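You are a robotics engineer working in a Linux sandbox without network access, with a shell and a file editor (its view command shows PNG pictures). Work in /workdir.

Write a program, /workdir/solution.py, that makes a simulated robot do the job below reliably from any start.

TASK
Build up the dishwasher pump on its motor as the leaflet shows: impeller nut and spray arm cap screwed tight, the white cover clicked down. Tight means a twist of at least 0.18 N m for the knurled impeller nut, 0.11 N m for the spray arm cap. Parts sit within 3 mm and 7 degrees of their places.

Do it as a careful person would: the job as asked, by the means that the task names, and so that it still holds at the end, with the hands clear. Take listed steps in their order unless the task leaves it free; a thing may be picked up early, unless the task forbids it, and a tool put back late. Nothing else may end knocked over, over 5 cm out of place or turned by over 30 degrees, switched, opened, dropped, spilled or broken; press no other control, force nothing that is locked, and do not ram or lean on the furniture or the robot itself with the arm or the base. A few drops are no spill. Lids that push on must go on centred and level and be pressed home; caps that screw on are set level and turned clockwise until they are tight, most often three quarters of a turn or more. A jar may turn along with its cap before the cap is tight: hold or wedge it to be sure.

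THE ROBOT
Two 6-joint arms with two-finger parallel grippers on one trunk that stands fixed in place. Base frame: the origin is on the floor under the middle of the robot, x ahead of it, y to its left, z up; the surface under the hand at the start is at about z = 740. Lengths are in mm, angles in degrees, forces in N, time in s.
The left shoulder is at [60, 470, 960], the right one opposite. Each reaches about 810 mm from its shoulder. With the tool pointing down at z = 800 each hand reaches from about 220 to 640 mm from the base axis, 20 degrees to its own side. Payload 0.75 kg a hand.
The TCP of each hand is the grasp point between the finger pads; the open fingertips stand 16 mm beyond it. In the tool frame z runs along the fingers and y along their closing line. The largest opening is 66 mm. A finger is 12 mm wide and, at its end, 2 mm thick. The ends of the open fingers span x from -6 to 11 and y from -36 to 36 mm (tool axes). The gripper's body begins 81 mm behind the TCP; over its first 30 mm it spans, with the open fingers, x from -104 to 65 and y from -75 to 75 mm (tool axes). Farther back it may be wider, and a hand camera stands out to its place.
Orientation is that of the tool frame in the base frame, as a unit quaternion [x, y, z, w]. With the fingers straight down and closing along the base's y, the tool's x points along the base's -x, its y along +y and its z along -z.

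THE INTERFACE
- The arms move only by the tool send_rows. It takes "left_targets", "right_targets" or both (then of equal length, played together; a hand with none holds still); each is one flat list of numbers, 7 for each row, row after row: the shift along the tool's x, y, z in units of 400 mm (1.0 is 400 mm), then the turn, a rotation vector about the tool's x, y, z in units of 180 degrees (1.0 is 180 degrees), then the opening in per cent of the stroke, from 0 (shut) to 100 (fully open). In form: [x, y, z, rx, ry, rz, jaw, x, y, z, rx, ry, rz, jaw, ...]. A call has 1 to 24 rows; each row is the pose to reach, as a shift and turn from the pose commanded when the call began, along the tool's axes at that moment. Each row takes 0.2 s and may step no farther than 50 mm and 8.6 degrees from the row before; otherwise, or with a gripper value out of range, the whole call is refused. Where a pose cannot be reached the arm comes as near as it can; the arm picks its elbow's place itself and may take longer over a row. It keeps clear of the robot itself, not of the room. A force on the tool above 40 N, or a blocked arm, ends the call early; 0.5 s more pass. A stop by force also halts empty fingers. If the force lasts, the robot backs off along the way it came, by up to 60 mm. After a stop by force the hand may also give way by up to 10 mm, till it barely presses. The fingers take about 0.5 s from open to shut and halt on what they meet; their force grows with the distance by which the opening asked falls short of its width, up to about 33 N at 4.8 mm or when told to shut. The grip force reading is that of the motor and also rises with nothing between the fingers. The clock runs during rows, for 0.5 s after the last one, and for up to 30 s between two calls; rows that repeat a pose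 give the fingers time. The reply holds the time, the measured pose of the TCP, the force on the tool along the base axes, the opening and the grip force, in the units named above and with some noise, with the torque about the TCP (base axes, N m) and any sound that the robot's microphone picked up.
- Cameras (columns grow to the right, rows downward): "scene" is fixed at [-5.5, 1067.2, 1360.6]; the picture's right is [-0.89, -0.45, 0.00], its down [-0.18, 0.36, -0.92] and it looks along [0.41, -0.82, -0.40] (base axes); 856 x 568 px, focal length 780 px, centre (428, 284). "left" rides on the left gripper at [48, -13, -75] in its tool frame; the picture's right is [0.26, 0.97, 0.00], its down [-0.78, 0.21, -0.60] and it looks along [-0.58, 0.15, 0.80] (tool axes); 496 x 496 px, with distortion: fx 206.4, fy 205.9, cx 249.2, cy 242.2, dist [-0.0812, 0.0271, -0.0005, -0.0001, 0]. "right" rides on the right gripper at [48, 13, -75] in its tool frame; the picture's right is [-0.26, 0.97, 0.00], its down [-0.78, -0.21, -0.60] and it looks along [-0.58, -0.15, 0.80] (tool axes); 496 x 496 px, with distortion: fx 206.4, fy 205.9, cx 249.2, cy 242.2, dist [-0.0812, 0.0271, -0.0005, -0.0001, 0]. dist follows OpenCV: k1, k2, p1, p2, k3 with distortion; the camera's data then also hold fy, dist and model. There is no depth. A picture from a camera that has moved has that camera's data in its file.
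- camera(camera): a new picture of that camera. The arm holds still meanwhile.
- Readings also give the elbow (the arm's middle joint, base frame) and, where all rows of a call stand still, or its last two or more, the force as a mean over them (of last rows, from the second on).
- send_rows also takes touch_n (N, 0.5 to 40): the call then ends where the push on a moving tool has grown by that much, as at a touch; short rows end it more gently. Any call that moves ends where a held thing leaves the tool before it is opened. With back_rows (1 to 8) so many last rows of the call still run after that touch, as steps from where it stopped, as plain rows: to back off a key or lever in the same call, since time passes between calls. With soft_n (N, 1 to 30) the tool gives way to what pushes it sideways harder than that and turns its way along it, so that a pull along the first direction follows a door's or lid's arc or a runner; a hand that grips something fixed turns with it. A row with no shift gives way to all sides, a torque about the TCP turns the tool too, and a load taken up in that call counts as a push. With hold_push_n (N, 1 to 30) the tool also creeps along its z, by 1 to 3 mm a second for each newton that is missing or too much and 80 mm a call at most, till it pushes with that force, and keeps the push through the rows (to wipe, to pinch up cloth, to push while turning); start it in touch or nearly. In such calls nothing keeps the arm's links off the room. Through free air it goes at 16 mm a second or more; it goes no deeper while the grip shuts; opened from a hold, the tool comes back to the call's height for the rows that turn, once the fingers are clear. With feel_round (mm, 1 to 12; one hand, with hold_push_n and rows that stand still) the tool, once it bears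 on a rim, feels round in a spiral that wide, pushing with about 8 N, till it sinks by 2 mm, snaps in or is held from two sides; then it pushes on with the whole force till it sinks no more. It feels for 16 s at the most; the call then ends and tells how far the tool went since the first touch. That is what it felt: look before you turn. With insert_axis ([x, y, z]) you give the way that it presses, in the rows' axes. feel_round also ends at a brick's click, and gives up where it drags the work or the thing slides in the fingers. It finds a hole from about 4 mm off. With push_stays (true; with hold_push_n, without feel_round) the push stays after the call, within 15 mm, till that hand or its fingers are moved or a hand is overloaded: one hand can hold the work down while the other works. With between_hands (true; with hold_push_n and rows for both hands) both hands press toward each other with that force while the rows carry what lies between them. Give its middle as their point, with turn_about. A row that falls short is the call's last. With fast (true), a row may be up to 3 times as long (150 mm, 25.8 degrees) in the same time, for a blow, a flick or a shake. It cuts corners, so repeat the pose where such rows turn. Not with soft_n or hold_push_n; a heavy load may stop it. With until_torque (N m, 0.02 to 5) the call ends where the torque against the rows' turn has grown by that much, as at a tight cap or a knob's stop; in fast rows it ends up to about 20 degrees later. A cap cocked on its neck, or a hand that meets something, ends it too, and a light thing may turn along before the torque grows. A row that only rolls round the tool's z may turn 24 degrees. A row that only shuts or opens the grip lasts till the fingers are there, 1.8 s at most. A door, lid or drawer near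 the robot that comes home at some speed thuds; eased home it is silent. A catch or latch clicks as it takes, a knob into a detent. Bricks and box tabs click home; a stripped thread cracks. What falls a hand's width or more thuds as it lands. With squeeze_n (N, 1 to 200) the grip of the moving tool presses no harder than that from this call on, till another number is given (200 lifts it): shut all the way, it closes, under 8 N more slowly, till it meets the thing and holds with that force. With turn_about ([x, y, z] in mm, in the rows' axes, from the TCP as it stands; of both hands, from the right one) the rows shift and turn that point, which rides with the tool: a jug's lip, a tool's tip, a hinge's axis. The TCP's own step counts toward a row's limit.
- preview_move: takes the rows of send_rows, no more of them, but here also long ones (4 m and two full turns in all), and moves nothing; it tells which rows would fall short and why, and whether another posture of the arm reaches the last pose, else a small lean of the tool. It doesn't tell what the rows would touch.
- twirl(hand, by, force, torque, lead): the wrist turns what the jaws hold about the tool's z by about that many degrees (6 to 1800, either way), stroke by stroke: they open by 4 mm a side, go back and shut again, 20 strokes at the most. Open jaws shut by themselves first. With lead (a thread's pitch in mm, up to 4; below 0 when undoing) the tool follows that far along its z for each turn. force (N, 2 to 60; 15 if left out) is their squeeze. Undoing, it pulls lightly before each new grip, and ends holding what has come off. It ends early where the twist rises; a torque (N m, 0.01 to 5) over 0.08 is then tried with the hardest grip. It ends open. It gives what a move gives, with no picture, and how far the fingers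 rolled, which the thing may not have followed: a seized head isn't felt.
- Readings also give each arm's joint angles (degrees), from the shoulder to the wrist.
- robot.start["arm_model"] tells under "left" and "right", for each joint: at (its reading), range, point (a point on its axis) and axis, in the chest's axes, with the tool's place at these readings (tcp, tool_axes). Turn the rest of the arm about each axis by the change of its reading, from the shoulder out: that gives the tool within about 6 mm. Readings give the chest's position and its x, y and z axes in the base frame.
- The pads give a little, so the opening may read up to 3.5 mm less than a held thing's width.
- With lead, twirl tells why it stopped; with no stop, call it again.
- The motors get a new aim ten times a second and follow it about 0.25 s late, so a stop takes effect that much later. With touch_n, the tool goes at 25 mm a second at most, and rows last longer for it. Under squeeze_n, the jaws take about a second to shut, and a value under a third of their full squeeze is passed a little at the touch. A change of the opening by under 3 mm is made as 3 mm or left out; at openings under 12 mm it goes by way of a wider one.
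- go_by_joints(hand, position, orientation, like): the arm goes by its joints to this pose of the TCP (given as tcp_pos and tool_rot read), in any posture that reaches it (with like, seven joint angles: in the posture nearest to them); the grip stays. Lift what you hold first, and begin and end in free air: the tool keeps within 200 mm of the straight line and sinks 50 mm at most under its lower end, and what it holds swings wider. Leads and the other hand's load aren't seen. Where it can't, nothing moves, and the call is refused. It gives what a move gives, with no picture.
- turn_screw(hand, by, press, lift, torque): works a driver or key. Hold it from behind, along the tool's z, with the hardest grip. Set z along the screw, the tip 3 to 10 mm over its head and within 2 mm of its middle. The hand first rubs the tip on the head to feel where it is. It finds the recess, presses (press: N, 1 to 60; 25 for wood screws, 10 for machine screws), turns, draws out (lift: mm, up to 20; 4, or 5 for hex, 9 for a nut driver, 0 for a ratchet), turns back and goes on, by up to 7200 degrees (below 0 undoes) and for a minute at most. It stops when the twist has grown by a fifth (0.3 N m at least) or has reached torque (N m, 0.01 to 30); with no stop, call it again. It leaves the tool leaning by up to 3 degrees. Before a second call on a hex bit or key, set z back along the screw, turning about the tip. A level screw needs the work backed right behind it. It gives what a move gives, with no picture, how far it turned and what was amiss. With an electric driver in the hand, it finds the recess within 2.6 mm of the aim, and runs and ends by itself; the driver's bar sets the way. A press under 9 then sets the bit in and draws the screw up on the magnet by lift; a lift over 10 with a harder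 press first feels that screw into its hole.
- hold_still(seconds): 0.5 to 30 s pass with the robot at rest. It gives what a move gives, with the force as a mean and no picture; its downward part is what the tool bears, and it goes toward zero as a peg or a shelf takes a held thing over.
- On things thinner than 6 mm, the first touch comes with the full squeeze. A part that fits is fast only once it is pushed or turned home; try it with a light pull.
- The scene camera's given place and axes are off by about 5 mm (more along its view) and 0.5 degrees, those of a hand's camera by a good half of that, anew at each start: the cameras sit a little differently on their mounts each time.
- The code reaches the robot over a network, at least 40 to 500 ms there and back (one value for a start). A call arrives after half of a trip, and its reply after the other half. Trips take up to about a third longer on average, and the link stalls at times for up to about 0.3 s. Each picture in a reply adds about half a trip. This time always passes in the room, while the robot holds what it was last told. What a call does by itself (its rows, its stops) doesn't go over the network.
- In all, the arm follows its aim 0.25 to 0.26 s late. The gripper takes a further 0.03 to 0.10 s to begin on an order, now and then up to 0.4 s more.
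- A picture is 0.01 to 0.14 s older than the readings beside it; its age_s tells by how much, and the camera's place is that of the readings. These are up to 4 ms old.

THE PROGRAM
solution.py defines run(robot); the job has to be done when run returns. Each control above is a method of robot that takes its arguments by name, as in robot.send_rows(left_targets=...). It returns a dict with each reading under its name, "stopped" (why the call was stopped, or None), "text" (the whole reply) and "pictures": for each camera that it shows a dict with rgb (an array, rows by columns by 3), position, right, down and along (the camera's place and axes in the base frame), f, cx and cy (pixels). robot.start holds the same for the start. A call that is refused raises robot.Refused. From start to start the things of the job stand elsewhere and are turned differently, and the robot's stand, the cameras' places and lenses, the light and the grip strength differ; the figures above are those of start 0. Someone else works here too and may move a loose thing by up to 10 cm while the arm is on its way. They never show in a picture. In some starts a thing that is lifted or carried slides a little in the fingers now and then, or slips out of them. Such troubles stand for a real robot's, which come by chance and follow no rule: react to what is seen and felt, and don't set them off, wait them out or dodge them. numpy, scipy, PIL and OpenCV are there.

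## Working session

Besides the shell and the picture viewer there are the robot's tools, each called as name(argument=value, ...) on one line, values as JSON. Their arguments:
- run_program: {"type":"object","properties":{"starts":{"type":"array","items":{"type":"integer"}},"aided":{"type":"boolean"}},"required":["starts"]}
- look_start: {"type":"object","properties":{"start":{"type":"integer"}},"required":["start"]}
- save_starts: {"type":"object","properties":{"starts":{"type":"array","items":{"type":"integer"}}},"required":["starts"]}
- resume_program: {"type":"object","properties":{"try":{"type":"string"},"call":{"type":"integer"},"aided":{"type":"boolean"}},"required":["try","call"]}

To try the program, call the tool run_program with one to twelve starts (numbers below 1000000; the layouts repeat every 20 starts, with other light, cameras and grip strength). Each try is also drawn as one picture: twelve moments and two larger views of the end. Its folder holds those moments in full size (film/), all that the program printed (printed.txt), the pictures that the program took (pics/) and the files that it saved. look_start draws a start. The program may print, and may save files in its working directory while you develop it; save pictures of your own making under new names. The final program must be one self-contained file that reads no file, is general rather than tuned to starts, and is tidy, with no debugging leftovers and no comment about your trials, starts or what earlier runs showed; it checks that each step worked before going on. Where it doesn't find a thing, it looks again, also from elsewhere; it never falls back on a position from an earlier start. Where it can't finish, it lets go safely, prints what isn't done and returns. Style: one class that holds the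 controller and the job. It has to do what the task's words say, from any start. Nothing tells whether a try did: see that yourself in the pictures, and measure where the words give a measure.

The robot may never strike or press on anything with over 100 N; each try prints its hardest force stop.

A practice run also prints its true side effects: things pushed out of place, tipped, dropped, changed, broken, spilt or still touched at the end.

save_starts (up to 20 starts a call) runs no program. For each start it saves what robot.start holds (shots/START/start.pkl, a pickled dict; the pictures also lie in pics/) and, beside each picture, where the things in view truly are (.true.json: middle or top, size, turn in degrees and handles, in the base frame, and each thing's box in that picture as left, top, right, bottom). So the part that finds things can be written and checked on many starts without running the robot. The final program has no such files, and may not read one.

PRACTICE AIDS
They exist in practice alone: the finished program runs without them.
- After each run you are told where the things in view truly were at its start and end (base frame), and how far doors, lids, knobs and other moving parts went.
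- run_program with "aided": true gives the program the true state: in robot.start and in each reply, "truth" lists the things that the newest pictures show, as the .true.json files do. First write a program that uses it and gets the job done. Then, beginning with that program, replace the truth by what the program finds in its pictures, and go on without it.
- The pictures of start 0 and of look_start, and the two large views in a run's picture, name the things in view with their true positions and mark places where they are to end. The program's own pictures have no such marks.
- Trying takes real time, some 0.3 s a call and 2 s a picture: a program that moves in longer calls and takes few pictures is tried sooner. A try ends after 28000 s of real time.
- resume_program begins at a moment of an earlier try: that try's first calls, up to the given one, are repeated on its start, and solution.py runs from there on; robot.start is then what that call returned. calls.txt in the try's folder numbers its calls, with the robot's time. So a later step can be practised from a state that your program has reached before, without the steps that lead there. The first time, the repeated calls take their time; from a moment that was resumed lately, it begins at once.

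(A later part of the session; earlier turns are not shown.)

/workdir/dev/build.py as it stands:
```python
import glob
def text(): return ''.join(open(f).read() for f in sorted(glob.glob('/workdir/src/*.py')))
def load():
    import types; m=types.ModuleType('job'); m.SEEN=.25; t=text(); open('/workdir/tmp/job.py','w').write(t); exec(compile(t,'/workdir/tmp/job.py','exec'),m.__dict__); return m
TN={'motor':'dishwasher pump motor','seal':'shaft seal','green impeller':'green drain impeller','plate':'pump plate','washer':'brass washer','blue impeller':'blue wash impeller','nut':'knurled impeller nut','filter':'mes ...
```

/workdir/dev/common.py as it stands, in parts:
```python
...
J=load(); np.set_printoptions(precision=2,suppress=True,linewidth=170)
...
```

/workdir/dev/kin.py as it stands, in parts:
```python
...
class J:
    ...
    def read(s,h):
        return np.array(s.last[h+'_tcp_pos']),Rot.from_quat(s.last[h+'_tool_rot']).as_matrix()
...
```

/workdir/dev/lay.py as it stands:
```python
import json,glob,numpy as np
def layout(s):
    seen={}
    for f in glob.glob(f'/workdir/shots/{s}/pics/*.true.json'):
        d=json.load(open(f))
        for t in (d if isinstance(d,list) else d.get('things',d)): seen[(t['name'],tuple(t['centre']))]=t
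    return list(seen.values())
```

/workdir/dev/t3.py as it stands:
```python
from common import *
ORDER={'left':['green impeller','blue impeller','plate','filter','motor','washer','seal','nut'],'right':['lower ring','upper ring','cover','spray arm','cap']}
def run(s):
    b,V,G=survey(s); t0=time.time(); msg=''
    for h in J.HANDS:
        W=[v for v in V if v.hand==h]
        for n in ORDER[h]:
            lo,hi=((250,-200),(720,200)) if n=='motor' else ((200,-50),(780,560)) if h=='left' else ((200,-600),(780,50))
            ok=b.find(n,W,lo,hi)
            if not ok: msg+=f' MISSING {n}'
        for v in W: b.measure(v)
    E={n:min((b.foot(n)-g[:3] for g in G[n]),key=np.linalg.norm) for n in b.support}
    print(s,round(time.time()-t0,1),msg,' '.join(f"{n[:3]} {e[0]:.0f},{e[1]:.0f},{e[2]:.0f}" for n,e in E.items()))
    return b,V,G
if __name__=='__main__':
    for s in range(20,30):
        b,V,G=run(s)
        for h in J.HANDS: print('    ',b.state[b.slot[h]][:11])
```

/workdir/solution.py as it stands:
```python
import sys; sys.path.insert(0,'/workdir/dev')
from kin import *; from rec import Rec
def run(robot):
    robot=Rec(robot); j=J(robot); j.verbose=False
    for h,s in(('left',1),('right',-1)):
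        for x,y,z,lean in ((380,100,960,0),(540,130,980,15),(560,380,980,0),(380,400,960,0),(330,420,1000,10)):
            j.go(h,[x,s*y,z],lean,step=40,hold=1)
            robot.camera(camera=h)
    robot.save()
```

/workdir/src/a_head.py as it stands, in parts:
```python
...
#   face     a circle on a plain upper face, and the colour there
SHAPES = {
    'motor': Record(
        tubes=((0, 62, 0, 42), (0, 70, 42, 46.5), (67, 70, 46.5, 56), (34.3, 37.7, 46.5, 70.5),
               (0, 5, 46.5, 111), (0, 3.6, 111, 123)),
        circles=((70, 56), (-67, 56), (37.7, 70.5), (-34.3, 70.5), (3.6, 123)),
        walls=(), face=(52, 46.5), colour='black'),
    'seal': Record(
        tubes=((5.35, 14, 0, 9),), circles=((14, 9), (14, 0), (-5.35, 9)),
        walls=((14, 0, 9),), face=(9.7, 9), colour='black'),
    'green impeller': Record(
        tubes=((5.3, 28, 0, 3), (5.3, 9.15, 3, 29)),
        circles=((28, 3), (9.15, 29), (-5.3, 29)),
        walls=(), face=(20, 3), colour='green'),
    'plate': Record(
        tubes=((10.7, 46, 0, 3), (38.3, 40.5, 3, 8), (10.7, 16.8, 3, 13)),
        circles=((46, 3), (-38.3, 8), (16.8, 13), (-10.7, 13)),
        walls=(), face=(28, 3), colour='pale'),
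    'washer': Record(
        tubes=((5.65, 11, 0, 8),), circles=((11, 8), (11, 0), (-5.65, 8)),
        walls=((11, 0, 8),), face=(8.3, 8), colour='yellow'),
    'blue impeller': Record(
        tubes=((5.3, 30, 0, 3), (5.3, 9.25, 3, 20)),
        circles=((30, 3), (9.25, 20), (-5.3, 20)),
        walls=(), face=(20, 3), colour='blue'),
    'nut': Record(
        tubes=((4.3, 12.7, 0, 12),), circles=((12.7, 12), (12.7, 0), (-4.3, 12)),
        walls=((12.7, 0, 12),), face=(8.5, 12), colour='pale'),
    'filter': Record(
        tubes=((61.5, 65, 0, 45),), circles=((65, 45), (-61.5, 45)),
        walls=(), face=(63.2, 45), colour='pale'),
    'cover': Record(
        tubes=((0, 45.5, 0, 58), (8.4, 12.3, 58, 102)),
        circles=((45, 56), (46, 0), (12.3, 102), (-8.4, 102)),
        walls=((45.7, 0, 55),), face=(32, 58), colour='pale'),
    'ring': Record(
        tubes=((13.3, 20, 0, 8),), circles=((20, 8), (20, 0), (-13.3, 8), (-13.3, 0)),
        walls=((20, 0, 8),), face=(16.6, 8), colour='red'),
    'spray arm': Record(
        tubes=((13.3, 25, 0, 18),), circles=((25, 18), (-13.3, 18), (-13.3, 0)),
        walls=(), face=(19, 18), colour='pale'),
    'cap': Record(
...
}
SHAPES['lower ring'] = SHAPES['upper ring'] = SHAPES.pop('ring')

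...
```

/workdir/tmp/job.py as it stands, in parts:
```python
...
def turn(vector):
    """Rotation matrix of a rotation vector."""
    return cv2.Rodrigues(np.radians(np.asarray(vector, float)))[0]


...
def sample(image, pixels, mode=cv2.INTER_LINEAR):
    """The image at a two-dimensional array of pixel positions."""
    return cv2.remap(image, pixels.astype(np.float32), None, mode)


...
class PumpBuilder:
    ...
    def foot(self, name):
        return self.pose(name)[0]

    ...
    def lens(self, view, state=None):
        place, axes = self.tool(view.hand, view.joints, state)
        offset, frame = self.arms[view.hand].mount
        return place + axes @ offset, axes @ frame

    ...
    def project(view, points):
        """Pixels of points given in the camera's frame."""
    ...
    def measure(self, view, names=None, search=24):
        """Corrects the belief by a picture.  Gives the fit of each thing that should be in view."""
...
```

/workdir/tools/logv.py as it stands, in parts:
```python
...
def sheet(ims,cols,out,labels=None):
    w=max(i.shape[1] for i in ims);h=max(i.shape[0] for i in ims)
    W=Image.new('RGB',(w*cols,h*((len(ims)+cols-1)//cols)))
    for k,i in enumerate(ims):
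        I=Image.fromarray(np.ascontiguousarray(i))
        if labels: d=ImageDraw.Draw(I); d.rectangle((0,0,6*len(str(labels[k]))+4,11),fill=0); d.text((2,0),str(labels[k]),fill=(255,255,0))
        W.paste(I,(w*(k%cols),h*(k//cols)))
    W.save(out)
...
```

```bash
cd /workdir; export OMP_NUM_THREADS=1 OPENBLAS_NUM_THREADS=1
python - <<'E'
s=open('src/a_head.py').read()
i=s.index("SHAPES = {"); j=s.index("SHAPES['lower ring']")
s=s[:i]+'''SHAPES = {
    'motor': Record(
        tubes=((0, 62, 0, 42), (0, 69.8, 42, 46.5), (67, 69.8, 46.5, 56), (34.2, 37.7, 46.5, 70.2),
               (0, 5, 46.5, 111), (0, 3.8, 111, 123)),
        circles=((69.8, 56), (-67, 56), (37.7, 70.2), (-34.2, 70.2), (3.8, 123)),
        walls=(), face=(52, 46.5), colour='black'),
    'seal': Record(
        tubes=((5.45, 14, 1.2, 8.6),), circles=((14, 9), (14.1, 1.2), (-5.45, 8.5)),
        walls=((14.1, 1, 9),), face=(9.7, 9), colour='black'),
    'green impeller': Record(
        tubes=((5.3, 28.3, 0, 2), (5.3, 9.3, 2, 28.7)),
        circles=((28.4, 2.2), (9.4, 28.7), (-5.2, 28.8)),
        walls=(), face=(20, 3), colour='green'),
    'plate': Record(
        tubes=((10.7, 46, 0, 3), (38, 40.5, 3, 8.6), (10.7, 16.7, 3, 12.4)),
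        circles=((46, 3.2), (-38, 8.7), (16.7, 12.3), (-10.7, 12.7)),
        walls=(), face=(28, 3), colour='pale'),
    'washer': Record(
        tubes=((5.6, 10.6, .8, 7.7),), circles=((10.5, 8), (10.8, .8), (-5.6, 7.6)),
        walls=((10.7, 1, 8),), face=(8.3, 8), colour='yellow'),
    'blue impeller': Record(
        tubes=((5.3, 30, 0, 1.5), (5.3, 9.3, 1.5, 20)),
        circles=((30.1, 1.5), (9.3, 20), (-5.25, 20)),
        walls=(), face=(20, 3), colour='blue'),
    'nut': Record(
        tubes=((4.3, 12.5, .7, 11.4),), circles=((12.5, 12), (12.7, .7), (-4.25, 11.3)),
        walls=((12.5, 1, 12),), face=(8.5, 12), colour='pale'),
    'filter': Record(
        tubes=((61.5, 65.3, 0, 45),), circles=((65.3, 45), (-61.5, 45)),
        walls=(), face=(63.3, 45), colour='pale'),
    'cover': Record(
        tubes=((0, 46.2, 0, 50), (0, 44.9, 50, 55), (8.5, 12, 55, 101.2)),
        circles=((44.9, 55), (46.3, 0), (12, 101.6), (-8.5, 101)),
        walls=((46.2, 0, 50), (12.2, 64, 100)), face=(32, 56), colour='pale'),
    'ring': Record(
        tubes=((13.3, 19.9, 1.2, 7.7),), circles=((19.8, 8), (20.1, 1.3), (-13.3, 7.5), (-13.2, 1.2)),
        walls=((20, 1, 8),), face=(16.6, 8), colour='red'),
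    'spray arm': Record(
        tubes=((13.3, 24.7, .9, 17.2),), circles=((24.7, 17.8), (-13.2, 17), (-13.3, .9)),
        walls=(), face=(19, 18), colour='pale'),
    'cap': Record(
        tubes=((0, 19.6, 2, 15), (0, 16.9, 15, 22)), circles=((16.9, 22), (19.7, 2)),
        walls=((19.7, 2, 15),), face=(10, 23), colour='black'),
}
'''+s[j:]
open('src/a_head.py','w').write(s)
E
cat > /tmp/v.py <<'E'
import sys; sys.path[:0]=['/workdir/dev','/workdir/tools']
from lay import *; from build import TN; import numpy as np
def lean(d,z):
    for l in range(0,70):
        if np.hypot(d-200*np.sin(np.radians(l)),z+200*np.cos(np.radians(l))-960)<=588: return l
for s in range(20):
    L=layout(s); g=lambda n:[np.array(t['centre'][:2]) for t in L if t['name']==TN[n]]
    m=g('motor')[0]; tr=[(t['centre'][:2],t['yaw']) for t in L if 'tray' in t['name'] and abs(t['centre'][1])<480]
    P={n:g(n) for n in TN if n!='motor'}; minx=min(p[0] for v in P.values() for p in v)
    D=[np.linalg.norm(m-[60,470*k]) for k in(1,-1)]
    print(s,m,'minx',minx,'d',np.round(D),'lean',lean(min(D),820),lean(min(D)-34,815),tr, 'nut',g('nut'),'cover',g('cover'))
E
python /tmp/v.py | sed 's/array//g; s/\.0//g'
```

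```text
0 [613. -53.] minx 410 d [761. 693.] lean 32 22 [([525, 222], -90), ([530, -349], -89)] nut [([645., 137.])] cover [([ 609., -287.])]
1 [593.  70.] minx 409 d [666. 759.] lean 24 14 [([521, -236], -97), ([525, 322], -90)] nut [([645., 237.])] cover [([ 607., -186.])]
2 [407.  -7.] minx 282 d [590. 579.] lean 0 0 [([408, 264], -96), ([417, -290], -87)] nut [([519., 167.])] cover [([ 493., -225.])]
3 [474.  49.] minx 308 d [590. 664.] lean 2 0 [([425, -227], -90), ([425, 322], -90)] nut [([545., 237.])] cover [([ 505., -167.])]
4 [585. 112.] minx 414 d [635. 784.] lean 15 5 [([532, 386], -90), ([526, -185], -88)] nut [([651., 301.])] cover [([ 604., -123.])]
5 [461. -49.] minx 350 d [656. 581.] lean 0 0 [([480, 231], -90), ([459, -349], -91)] nut [([600., 147.])] cover [([ 540., -289.])]
6 [444.  47.] minx 298 d [571. 644.] lean 0 0 [([411, -239], -87), ([433, 336], -90)] nut [([553., 251.])] cover [([ 488., -176.])]
7 [484.  35.] minx 310 d [607. 659.] lean 7 0 [([418, -241], -92), ([440, 289], -89)] nut [([560., 205.])] cover [([ 500., -183.])]
8 [372.  11.] minx 292 d [555. 573.] lean 0 0 [([401, -266], -91), ([439, 291], -92)] nut [([556., 203.])] cover [([ 482., -208.])]
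9 [505. -94.] minx 357 d [718. 583.] lean 0 0 [([481, 180], -90), ([468, -392], -88)] nut [([600.,  94.])] cover [([ 547., -330.])]
10 [508. -41.] minx 377 d [680. 620.] lean 11 1 [([491, 225], -90)] nut [([612., 141.])] cover [([ 566., -262.])]
11 [ 530. -111.] minx 362 d [747. 591.] lean 2 0 [([479, -396], -90), ([477, 166], -90)] nut [([597.,  82.])] cover [([ 559., -336.])]
12 [424. -51.] minx 351 d [636. 555.] lean 0 0 [([482, 232], -89)] nut [([603., 148.])] cover [([ 571., -274.])]
13 [527. -56.] minx 415 d [703. 624.] lean 12 2 [([525, -327], -90), ([537, 239], -91)] nut [([655., 151.])] cover [([ 605., -267.])]
14 [544.  40.] minx 342 d [647. 703.] lean 18 8 [([453, -248], -88), ([484, 337], -89)] nut [([605., 253.])] cover [([ 531., -185.])]
15 [496.  43.] minx 288 d [610. 673.] lean 8 0 [([414, 306], -91), ([400, -226], -88)] nut [([533., 220.])] cover [([ 478., -163.])]
16 [459.  42.] minx 360 d [585. 649.] lean 1 0 [([470, -230], -91), ([475, 322], -90)] nut [([595., 237.])] cover [([ 551., -171.])]
17 [473.   7.] minx 297 d [620. 631.] lean 11 1 [([411, -279], -86), ([429, 266], -89)] nut [([551., 184.])] cover [([ 486., -213.])]
18 [433. -90.] minx 348 d [673. 532.] lean 0 0 [([457, -373], -91), ([475, 172], -90)] nut [([595.,  87.])] cover [([ 538., -314.])]
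19 [450.  45.] minx 345 d [577. 646.] lean 0 0 [([473, -224], -88), ([475, 322], -90)] nut [([595., 237.])] cover [([ 551., -162.])]
```

```bash
cd /workdir; cat > /tmp/v.py <<'E'
import sys; sys.path[:0]=['/workdir/dev','/workdir/tools']
from lay import *; from build import TN; import numpy as np
for s in range(20):
    L=layout(s)
    print(s,[(t['name'][:14],[int(x) for x in t['centre']],[int(x) for x in t['size']],int(t['yaw'])) for t in L if t['name'] not in TN.values() and 'tray' not in t['name'] and abs(t['centre'][1])<520 and t['centre'][0]<820])
E
python /tmp/v.py | tr -d "'" | cut -c1-330
```

```text
0 []
1 []
2 [(pump leaflet, [706, 44, 873], [420, 193, 265], -90)]
3 []
4 []
5 []
6 [(pump leaflet, [720, 48, 873], [420, 193, 265], -90)]
7 []
8 [(pump leaflet, [720, -2, 873], [420, 193, 265], -90)]
9 []
10 []
11 []
12 []
13 []
14 []
15 [(pump leaflet, [705, 93, 873], [420, 193, 265], -90)]
16 []
17 [(pump leaflet, [713, -18, 873], [420, 193, 265], -89)]
18 []
19 []
```

```bash
cd /workdir; ls runs/012_start8 runs/011_start8; for r in 011 012; do cat runs/${r}_start8/solution.py 2>/dev/null; tail -n 30 runs/${r}_start8/printed.txt | cut -c1-220; done; tail -n 22 runs/012_start8/calls.txt | cut -c1-200
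```

```text
runs/011_start8:
calls.txt
film
film.png
log.pkl
printed.txt
solution.py

runs/012_start8:
calls.txt
film
film.png
log.pkl
printed.txt
solution.py
import sys; sys.path.insert(0,'/workdir/dev')
from ex import *
def run(robot):
    j=X(robot); h='left'; j.jaw[h]=0; j.sync(h); j.info(h,'nut')
    try:
      j.grip(h,55,3); j.info(h,'nut'); m=j.foot('motor'); R0=pose(h,m)[1]
      j.line(h,j.tp(h)[0]+Z*15,R0); r=0
      for i in range(9):
        c=np.r_[m[:2],j.foot('nut')[2]+19.5]
        spin(j,h,j.tp(h)[0],r,-130,step=8); j.to(h,c,R0@rz(-130),step=5); j.grip(h,0,squeeze_n=20); j.info(h,'nut')
        spin(j,h,c,-130,130,-1,step=8,until_torque=.25); print(j.last[h+'_wrist_torque'],j.q(h)[5].round(),extra(j.last)); j.info(h,'nut','blue','motor'); r=j.q(h)[5]
        st=j.last['stopped']
        j.grip(h,60,3); j.line(h,j.tp(h)[0]+Z*4,j.tp(h)[1])
        if st: break
    finally: j.save()
  [374.1   8.2 881.4] gap 25.0 14.1 F [0.8, -0.1, 9.7] nut [372.0, 11.0] z[859.0, 871.0] tilt0 yaw-119.0
  [373.5   9.  877. ] gap 36.0 0.1 F [-0.5, -0.1, 1.1] nut [372.0, 11.0] z[859.0, 871.0] tilt0 yaw-119.0
  [371.3  10.3 879.4] gap 24.3 18.2 F [-0.2, 0.9, -0.3] nut [372.0, 11.0] z[860.0, 872.0] tilt0 yaw-119.0
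[0.08, 0.01, -0.01] 129.0 []
  [373.1   6.5 883.5] gap 24.3 18.2 F [2.2, -4.0, 0.1] nut [372.0, 6.0] z[864.0, 877.0] tilt2 yaw-18.0 blue [372.0, 12.0] z[832.0, 852.0] tilt0 yaw-101.0 motor [372.0, 11.0] z[740.0, 863.0] tilt0 yaw-97.0
STOP stopped in row 14 (left hand): the force on the tool passed its limit at 47 N (the readings are from after the stop); the commanded pose is now the measured one
Traceback (most recent call last):
  File "solution.py", line 10, in run
    spin(j,h,j.tp(h)[0],r,-130,step=8); j.to(h,c,R0@rz(-130),step=5); j.grip(h,0,squeeze_n=20); j.info(h,'nut')
                                        ~~~~^^^^^^^^^^^^^^^^^^^^^^^^
  File "/workdir/dev/ex.py", line 45, in to
    s.line(h,p,R,**kw)
    ~~~~~~^^^^^^^^^^^^
  File "/workdir/dev/ex.py", line 43, in line
    s.send(h,full+[full[-1]]*hold,jaw,**kw)
    ~~~~~~^^^^^^^^^^^^^^^^^^^^^^^^^^^^^^^^^
  File "/workdir/dev/ex.py", line 26, in send
    if 'limit' in s.last['stopped']: raise RuntimeError
                                     ^^^^^^^^^^^^^^^^^^
RuntimeError
import sys; sys.path.insert(0,'/workdir/dev')
from ex import *
def run(robot):
    j=X(robot); h='left'; j.jaw[h]=0; j.sync(h); j.info(h,'nut')
    try:
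      j.grip(h,55,3); m=j.foot('motor'); R0=pose(h,m)[1]
      j.line(h,j.tp(h)[0]+Z*15,R0); r=0
      for i in range(9):
        c=np.r_[m[:2],j.foot('nut')[2]+19.5]; assert c[2]>860
        spin(j,h,j.tp(h)[0],r,-130,step=8); j.to(h,c,R0@rz(-130),step=5); j.grip(h,0,squeeze_n=20)
        rows=sum([[0,0,0,0,0,a/180,0] for a in np.arange(1,14)*20],[])
        j.last=robot.send_rows(left_targets=rows,hold_push_n=3,until_torque=.25)
        print(j.last[h+'_wrist_torque'],j.q(h)[5].round(),extra(j.last)); j.info(h,'nut'); r=j.q(h)[5]
        st=j.last['stopped']; j.sync(h)
        j.grip(h,60,3); j.line(h,j.tp(h)[0]+Z*4,j.tp(h)[1])
        if st: break
      j.info(h,'nut','blue','motor')
    finally: j.save()
  [374.1   8.2 881.4] gap 25.0 14.1 F [0.8, -0.1, 9.7] nut [372.0, 11.0] z[859.0, 871.0] tilt0 yaw-119.0
[0.25, 0.18, 0.05] 129.0 []
  [371.1  11.4 876.7] gap 24.3 17.8 F [-2.3, 3.2, 6.9] nut [372.0, 11.0] z[859.0, 871.0] tilt0 yaw-20.0
[0.21, 0.13, 0.04] 128.0 []
  [372.6  11.6 875.1] gap 25.0 18.1 F [-1.2, 2.8, 8.3] nut [372.0, 11.0] z[858.0, 870.0] tilt0 yaw80.0
[0.19, 0.09, 0.03] 129.0 []
  [372.2  11.5 878.3] gap 24.3 17.9 F [-0.8, 0.9, 7.6] nut [372.0, 11.0] z[857.0, 869.0] tilt0 yaw-171.0
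[0.05, 0.09, 0.02] 128.0 []
  [370.9  11.  874.5] gap 24.6 17.2 F [-4.6, 5.0, 4.0] nut [372.0, 11.0] z[856.0, 868.0] tilt0 yaw-79.0
[0.08, 0.04, 0.05] 128.0 []
  [370.   11.7 871.6] gap 25.1 17.8 F [-4.0, 3.6, 7.3] nut [372.0, 11.0] z[855.0, 867.0] tilt0 yaw21.0
[0.06, 0.09, 0.05] 128.0 []
  [370.6  11.3 873.2] gap 24.6 17.0 F [-5.5, 7.7, 5.7] nut [372.0, 11.0] z[854.0, 866.0] tilt0 yaw129.0
[0.3, 0.18, 0.06] 128.0 []
  [372.2  11.4 873. ] gap 24.5 16.7 F [-2.1, 3.8, 7.3] nut [372.0, 11.0] z[853.0, 865.0] tilt0 yaw-140.0
[0.05, 0.14, 0.05] 128.0 []
  [371.8  11.5 873.8] gap 25.0 18.2 F [-1.5, 0.4, 1.2] nut [372.0, 11.0] z[852.0, 864.0] tilt0 yaw-40.0
[-0.01, -0.03, -0.19] 45.0 ['stopped in row 11 (left hand): the torque grew by the amount asked; the commanded pose is now the measured one']
  [373.2  16.  870.3] gap 24.2 15.9 F [-4.7, 10.4, -0.5] nut [372.0, 10.0] z[852.0, 864.0] tilt0 yaw157.0
  [371.6  18.2 866.7] gap 39.8 0.2 F [0.9, 0.1, -0.7] nut [372.0, 10.0] z[852.0, 864.0] tilt0 yaw157.0 blue [372.0, 11.0] z[832.0, 852.0] tilt0 yaw-100.0 motor [372.0, 10.0] z[740.0, 863.0] tilt0 yaw-96.0
225 344.8 s send_rows
226 347.3 s send_rows
227 348.4 s send_rows
228 349.5 s send_rows
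229 350.6 s send_rows
230 351.7 s send_rows
231 353.1 s send_rows
232 356.4 s send_rows
233 357.4 s go_by_joints
234 358.9 s send_rows
235 359.9 s send_rows
236 365.5 s send_rows
237 367.9 s send_rows
238 369.1 s send_rows
239 370.1 s send_rows
240 371.2 s send_rows
241 372.3 s send_rows
242 373.8 s send_rows
243 376.6 s send_rows
244 377.5 s go_by_joints
245 378.8 s send_rows
246 379.9 s send_rows
```

```bash
cd /workdir; python - <<'E'
import pickle
L=pickle.load(open('runs/017_start20/rec.pkl','rb'))
for n,kw,r in L[:6]:
    print(n,[k for k in kw],list(r.keys()),list(r.get('pictures',{})))
print(L[1][2]['text'][:900]); print([ (j['range']) for j in L[0][2]['arm_model']['left']['joints']] if 'joints' in L[0][2]['arm_model']['left'] else L[0][2]['arm_model']['left'])
c=[r for n,kw,r in L if n=='camera'][0]; print({k:v for k,v in c['pictures'][list(c['pictures'])[0]].items() if k!='rgb'}); print(c['text'][:300])
E
```

```text
start [] ['stopped', 'text', 'clock', 'left_tcp_pos', 'left_tool_rot', 'left_contact_force', 'left_wrist_torque', 'left_finger_gap', 'left_grasp_force', 'left_joint angles', 'left_elbow', 'right_tcp_pos', 'right_tool_rot', 'right_contact_force', 'right_wrist_torque', 'right_finger_gap', 'right_grasp_force', 'right_joint angles', 'right_elbow', 'chest position', 'chest axes', 'truth', 'pictures', 'arm_model'] ['scene', 'right', 'left']
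send_rows ['left_targets'] ['stopped', 'text', 'clock', 'left_tcp_pos', 'left_tool_rot', 'left_contact_force', 'left_wrist_torque', 'left_finger_gap', 'left_grasp_force', 'left_joint angles', 'left_elbow', 'right_tcp_pos', 'right_tool_rot', 'right_contact_force', 'right_wrist_torque', 'right_finger_gap', 'right_grasp_force', 'right_joint angles', 'right_elbow', "left joints allow a turn about the tool's z of", 'chest position', 'chest axes', 'truth', 'pictures'] []
camera ['camera'] ['stopped', 'text', 'taken', 'truth', 'pictures'] ['left']
send_rows ['left_targets'] ['stopped', 'text', 'clock', 'left_tcp_pos', 'left_tool_rot', 'left_contact_force', 'left_wrist_torque', 'left_finger_gap', 'left_grasp_force', 'left_joint angles', 'left_elbow', 'right_tcp_pos', 'right_tool_rot', 'right_contact_force', 'right_wrist_torque', 'right_finger_gap', 'right_grasp_force', 'right_joint angles', 'right_elbow', "left joints allow a turn about the tool's z of", 'chest position', 'chest axes', 'truth', 'pictures'] []
camera ['camera'] ['stopped', 'text', 'taken', 'truth', 'pictures'] ['left']
send_rows ['left_targets'] ['stopped', 'text', 'clock', 'left_tcp_pos', 'left_tool_rot', 'left_contact_force', 'left_wrist_torque', 'left_finger_gap', 'left_grasp_force', 'left_joint angles', 'left_elbow', 'right_tcp_pos', 'right_tool_rot', 'right_contact_force', 'right_wrist_torque', 'right_finger_gap', 'right_grasp_force', 'right_joint angles', 'right_elbow', "left joints allow a turn about the tool's z of", 'chest position', 'chest axes', 'truth', 'pictures'] []
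clock: 2.5
left_tcp_pos: [377.8, 101.1, 962.1]
left_tool_rot: [0.414, 0.91, -0.001, 0.0]
left_contact_force: [-3.7, 3.5, -2.2]
left_wrist_torque: [-0.05, -0.04, -0.01]
left_finger_gap: 66.0
left_grasp_force: 0.1
left_joint angles: [49.2, 27.0, 0.0, 70.4, 0.1, 82.6, 0.2]
left_elbow: [184.1, 327.0, 1200.1]
right_tcp_pos: [350.9, -227.1, 1060.1]
right_tool_rot: [-0.001, 1.0, -0.003, -0.004]
right_contact_force: [-0.2, -1.1, 0.2]
right_wrist_torque: [-0.02, -0.04, 0.01]
right_finger_gap: 66.0
right_grasp_force: 0.1
right_joint angles: [39.8, 4.2, 0.0, 84.8, 0.1, 91.7, 39.7]
right_elbow: [123.2, -418.0, 1255.1]
left joints allow a turn about the tool's z of: [170.0, -170.0]
chest position: [-0.2, 0.2, 959.9]
chest axes: [[1.0, 0.0, 0.0], [0.0, 1.0, 0.0], [0.0, 0.0, 1.0]]
{'at': [51.97, 17.62, 0.0, 78.7, 0.03, 84.58, 51.87], 'range': [[-175.0, 175.0], [-104.0, 70.0], [0.0, 0.0], [2.0, 178.0], [-175.0, 175.0], [-105.0, 126.0], [-175.0, 175.0]], 'point': [[60.0, 470.0, -48.0], [60.0, 470.0, 0.0], [60.0, 470.0, 0.0], [150.9, 353.8, 267.9], [273.4, 197.2, 245.9], [334.6, 118.9, 234.9], [333.5, 120.1, 130.1]], 'axis': [[0.0, 0.0, -1.0], [0.7877, 0.616, 0.0], [0.0, 0.0, 0.0], [0.7877, 0.616, 0.0], [-0.6123, 0.7829, 0.1101], [0.7877, 0.6161, -0.0005], [0.0101, -0.0121, 0.9999]], 'slides': [False, False, False, False, False, False, False], 'tcp': [332.6, 121.3, 35.2], 'tool_axes': [[-1.0, 0.001, 0.0094], [0.0011, 0.9999, 0.0121], [-0.0093, 0.0121, -0.9999]]}
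{'position': array([ 337.2,  128.8, 1036.2]), 'right': array([ 0.5607,  0.8281, -0.0031]), 'down': array([ 0.6662, -0.4488,  0.5955]), 'along': array([ 0.4918, -0.336 , -0.8033]), 'f': 206.4, 'cx': 249.2, 'cy': 242.2, 'fy': 205.9, 'dist': array([-0.0812,  0.0271, -0.0005, -0.0001,  0.    ]), 'model': 'radial', 'age_s': 0.043}
taken
```

```bash
cd /workdir; export OMP_NUM_THREADS=1 OPENBLAS_NUM_THREADS=1
cat > dev/t6.py <<'E'
from common import *
import t3
ims=[]
for s in(20,23,25):
    b,V,G=t3.run(s); n='spray arm'; f=b.foot(n); R=J.turn([0,0,G[n][0][3]]); print(G[n])
    for v in V[-3:-1]:
        b.measure(v); lp,la=b.lens(v); g=np.dstack(np.meshgrid(np.arange(-170,170,.4),np.arange(-40,40,.4))); P=np.dstack([g,np.full(g.shape[:2],13.)])@R.T+f
        im=np.clip(J.sample(v.image,b.project(v,(P-lp)@la)),0,255).astype(np.uint8)
        for y in(-20,-10,0,10,20): im[int((y+40)/.4),::6]=(255,0,0)
        for x in(-150,-100,-50,50,100,150): im[::6,int((x+170)/.4)]=(255,0,0)
        ims.append(im)
sheet(ims,2,'/workdir/tmp/s.png')
E
python dev/t6.py
```

```text
20 10.7  gre 2,1,0 blu 2,1,-1 pla 2,1,0 fil 2,1,0 mot 1,2,-0 was 2,0,1 sea 2,0,1 nut 2,1,-0 low 1,2,0 upp 1,1,-0 cov 2,2,1 spr 1,2,0 cap 1,2,-1
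[array([ 532., -434.,  744.,    1.])]
23 10.7  gre 1,3,1 blu 1,4,0 pla 0,4,1 fil 0,4,1 mot 2,4,-0 was 2,3,0 sea 2,3,0 nut 1,5,1 low 2,3,1 upp 2,3,2 cov 3,3,2 spr 3,4,1 cap 3,3,0
[array([ 425., -312.,  744.,    0.])]
25 11.0  gre 1,1,0 blu 1,1,-0 pla 2,2,0 fil 1,1,1 mot -0,1,-0 was 1,1,0 sea 0,1,-0 nut 1,0,0 low -1,1,0 upp -0,0,1 cov -0,0,1 spr -1,0,0 cap -0,1,-1
[array([ 459., -433.,  744.,   -1.])]
```

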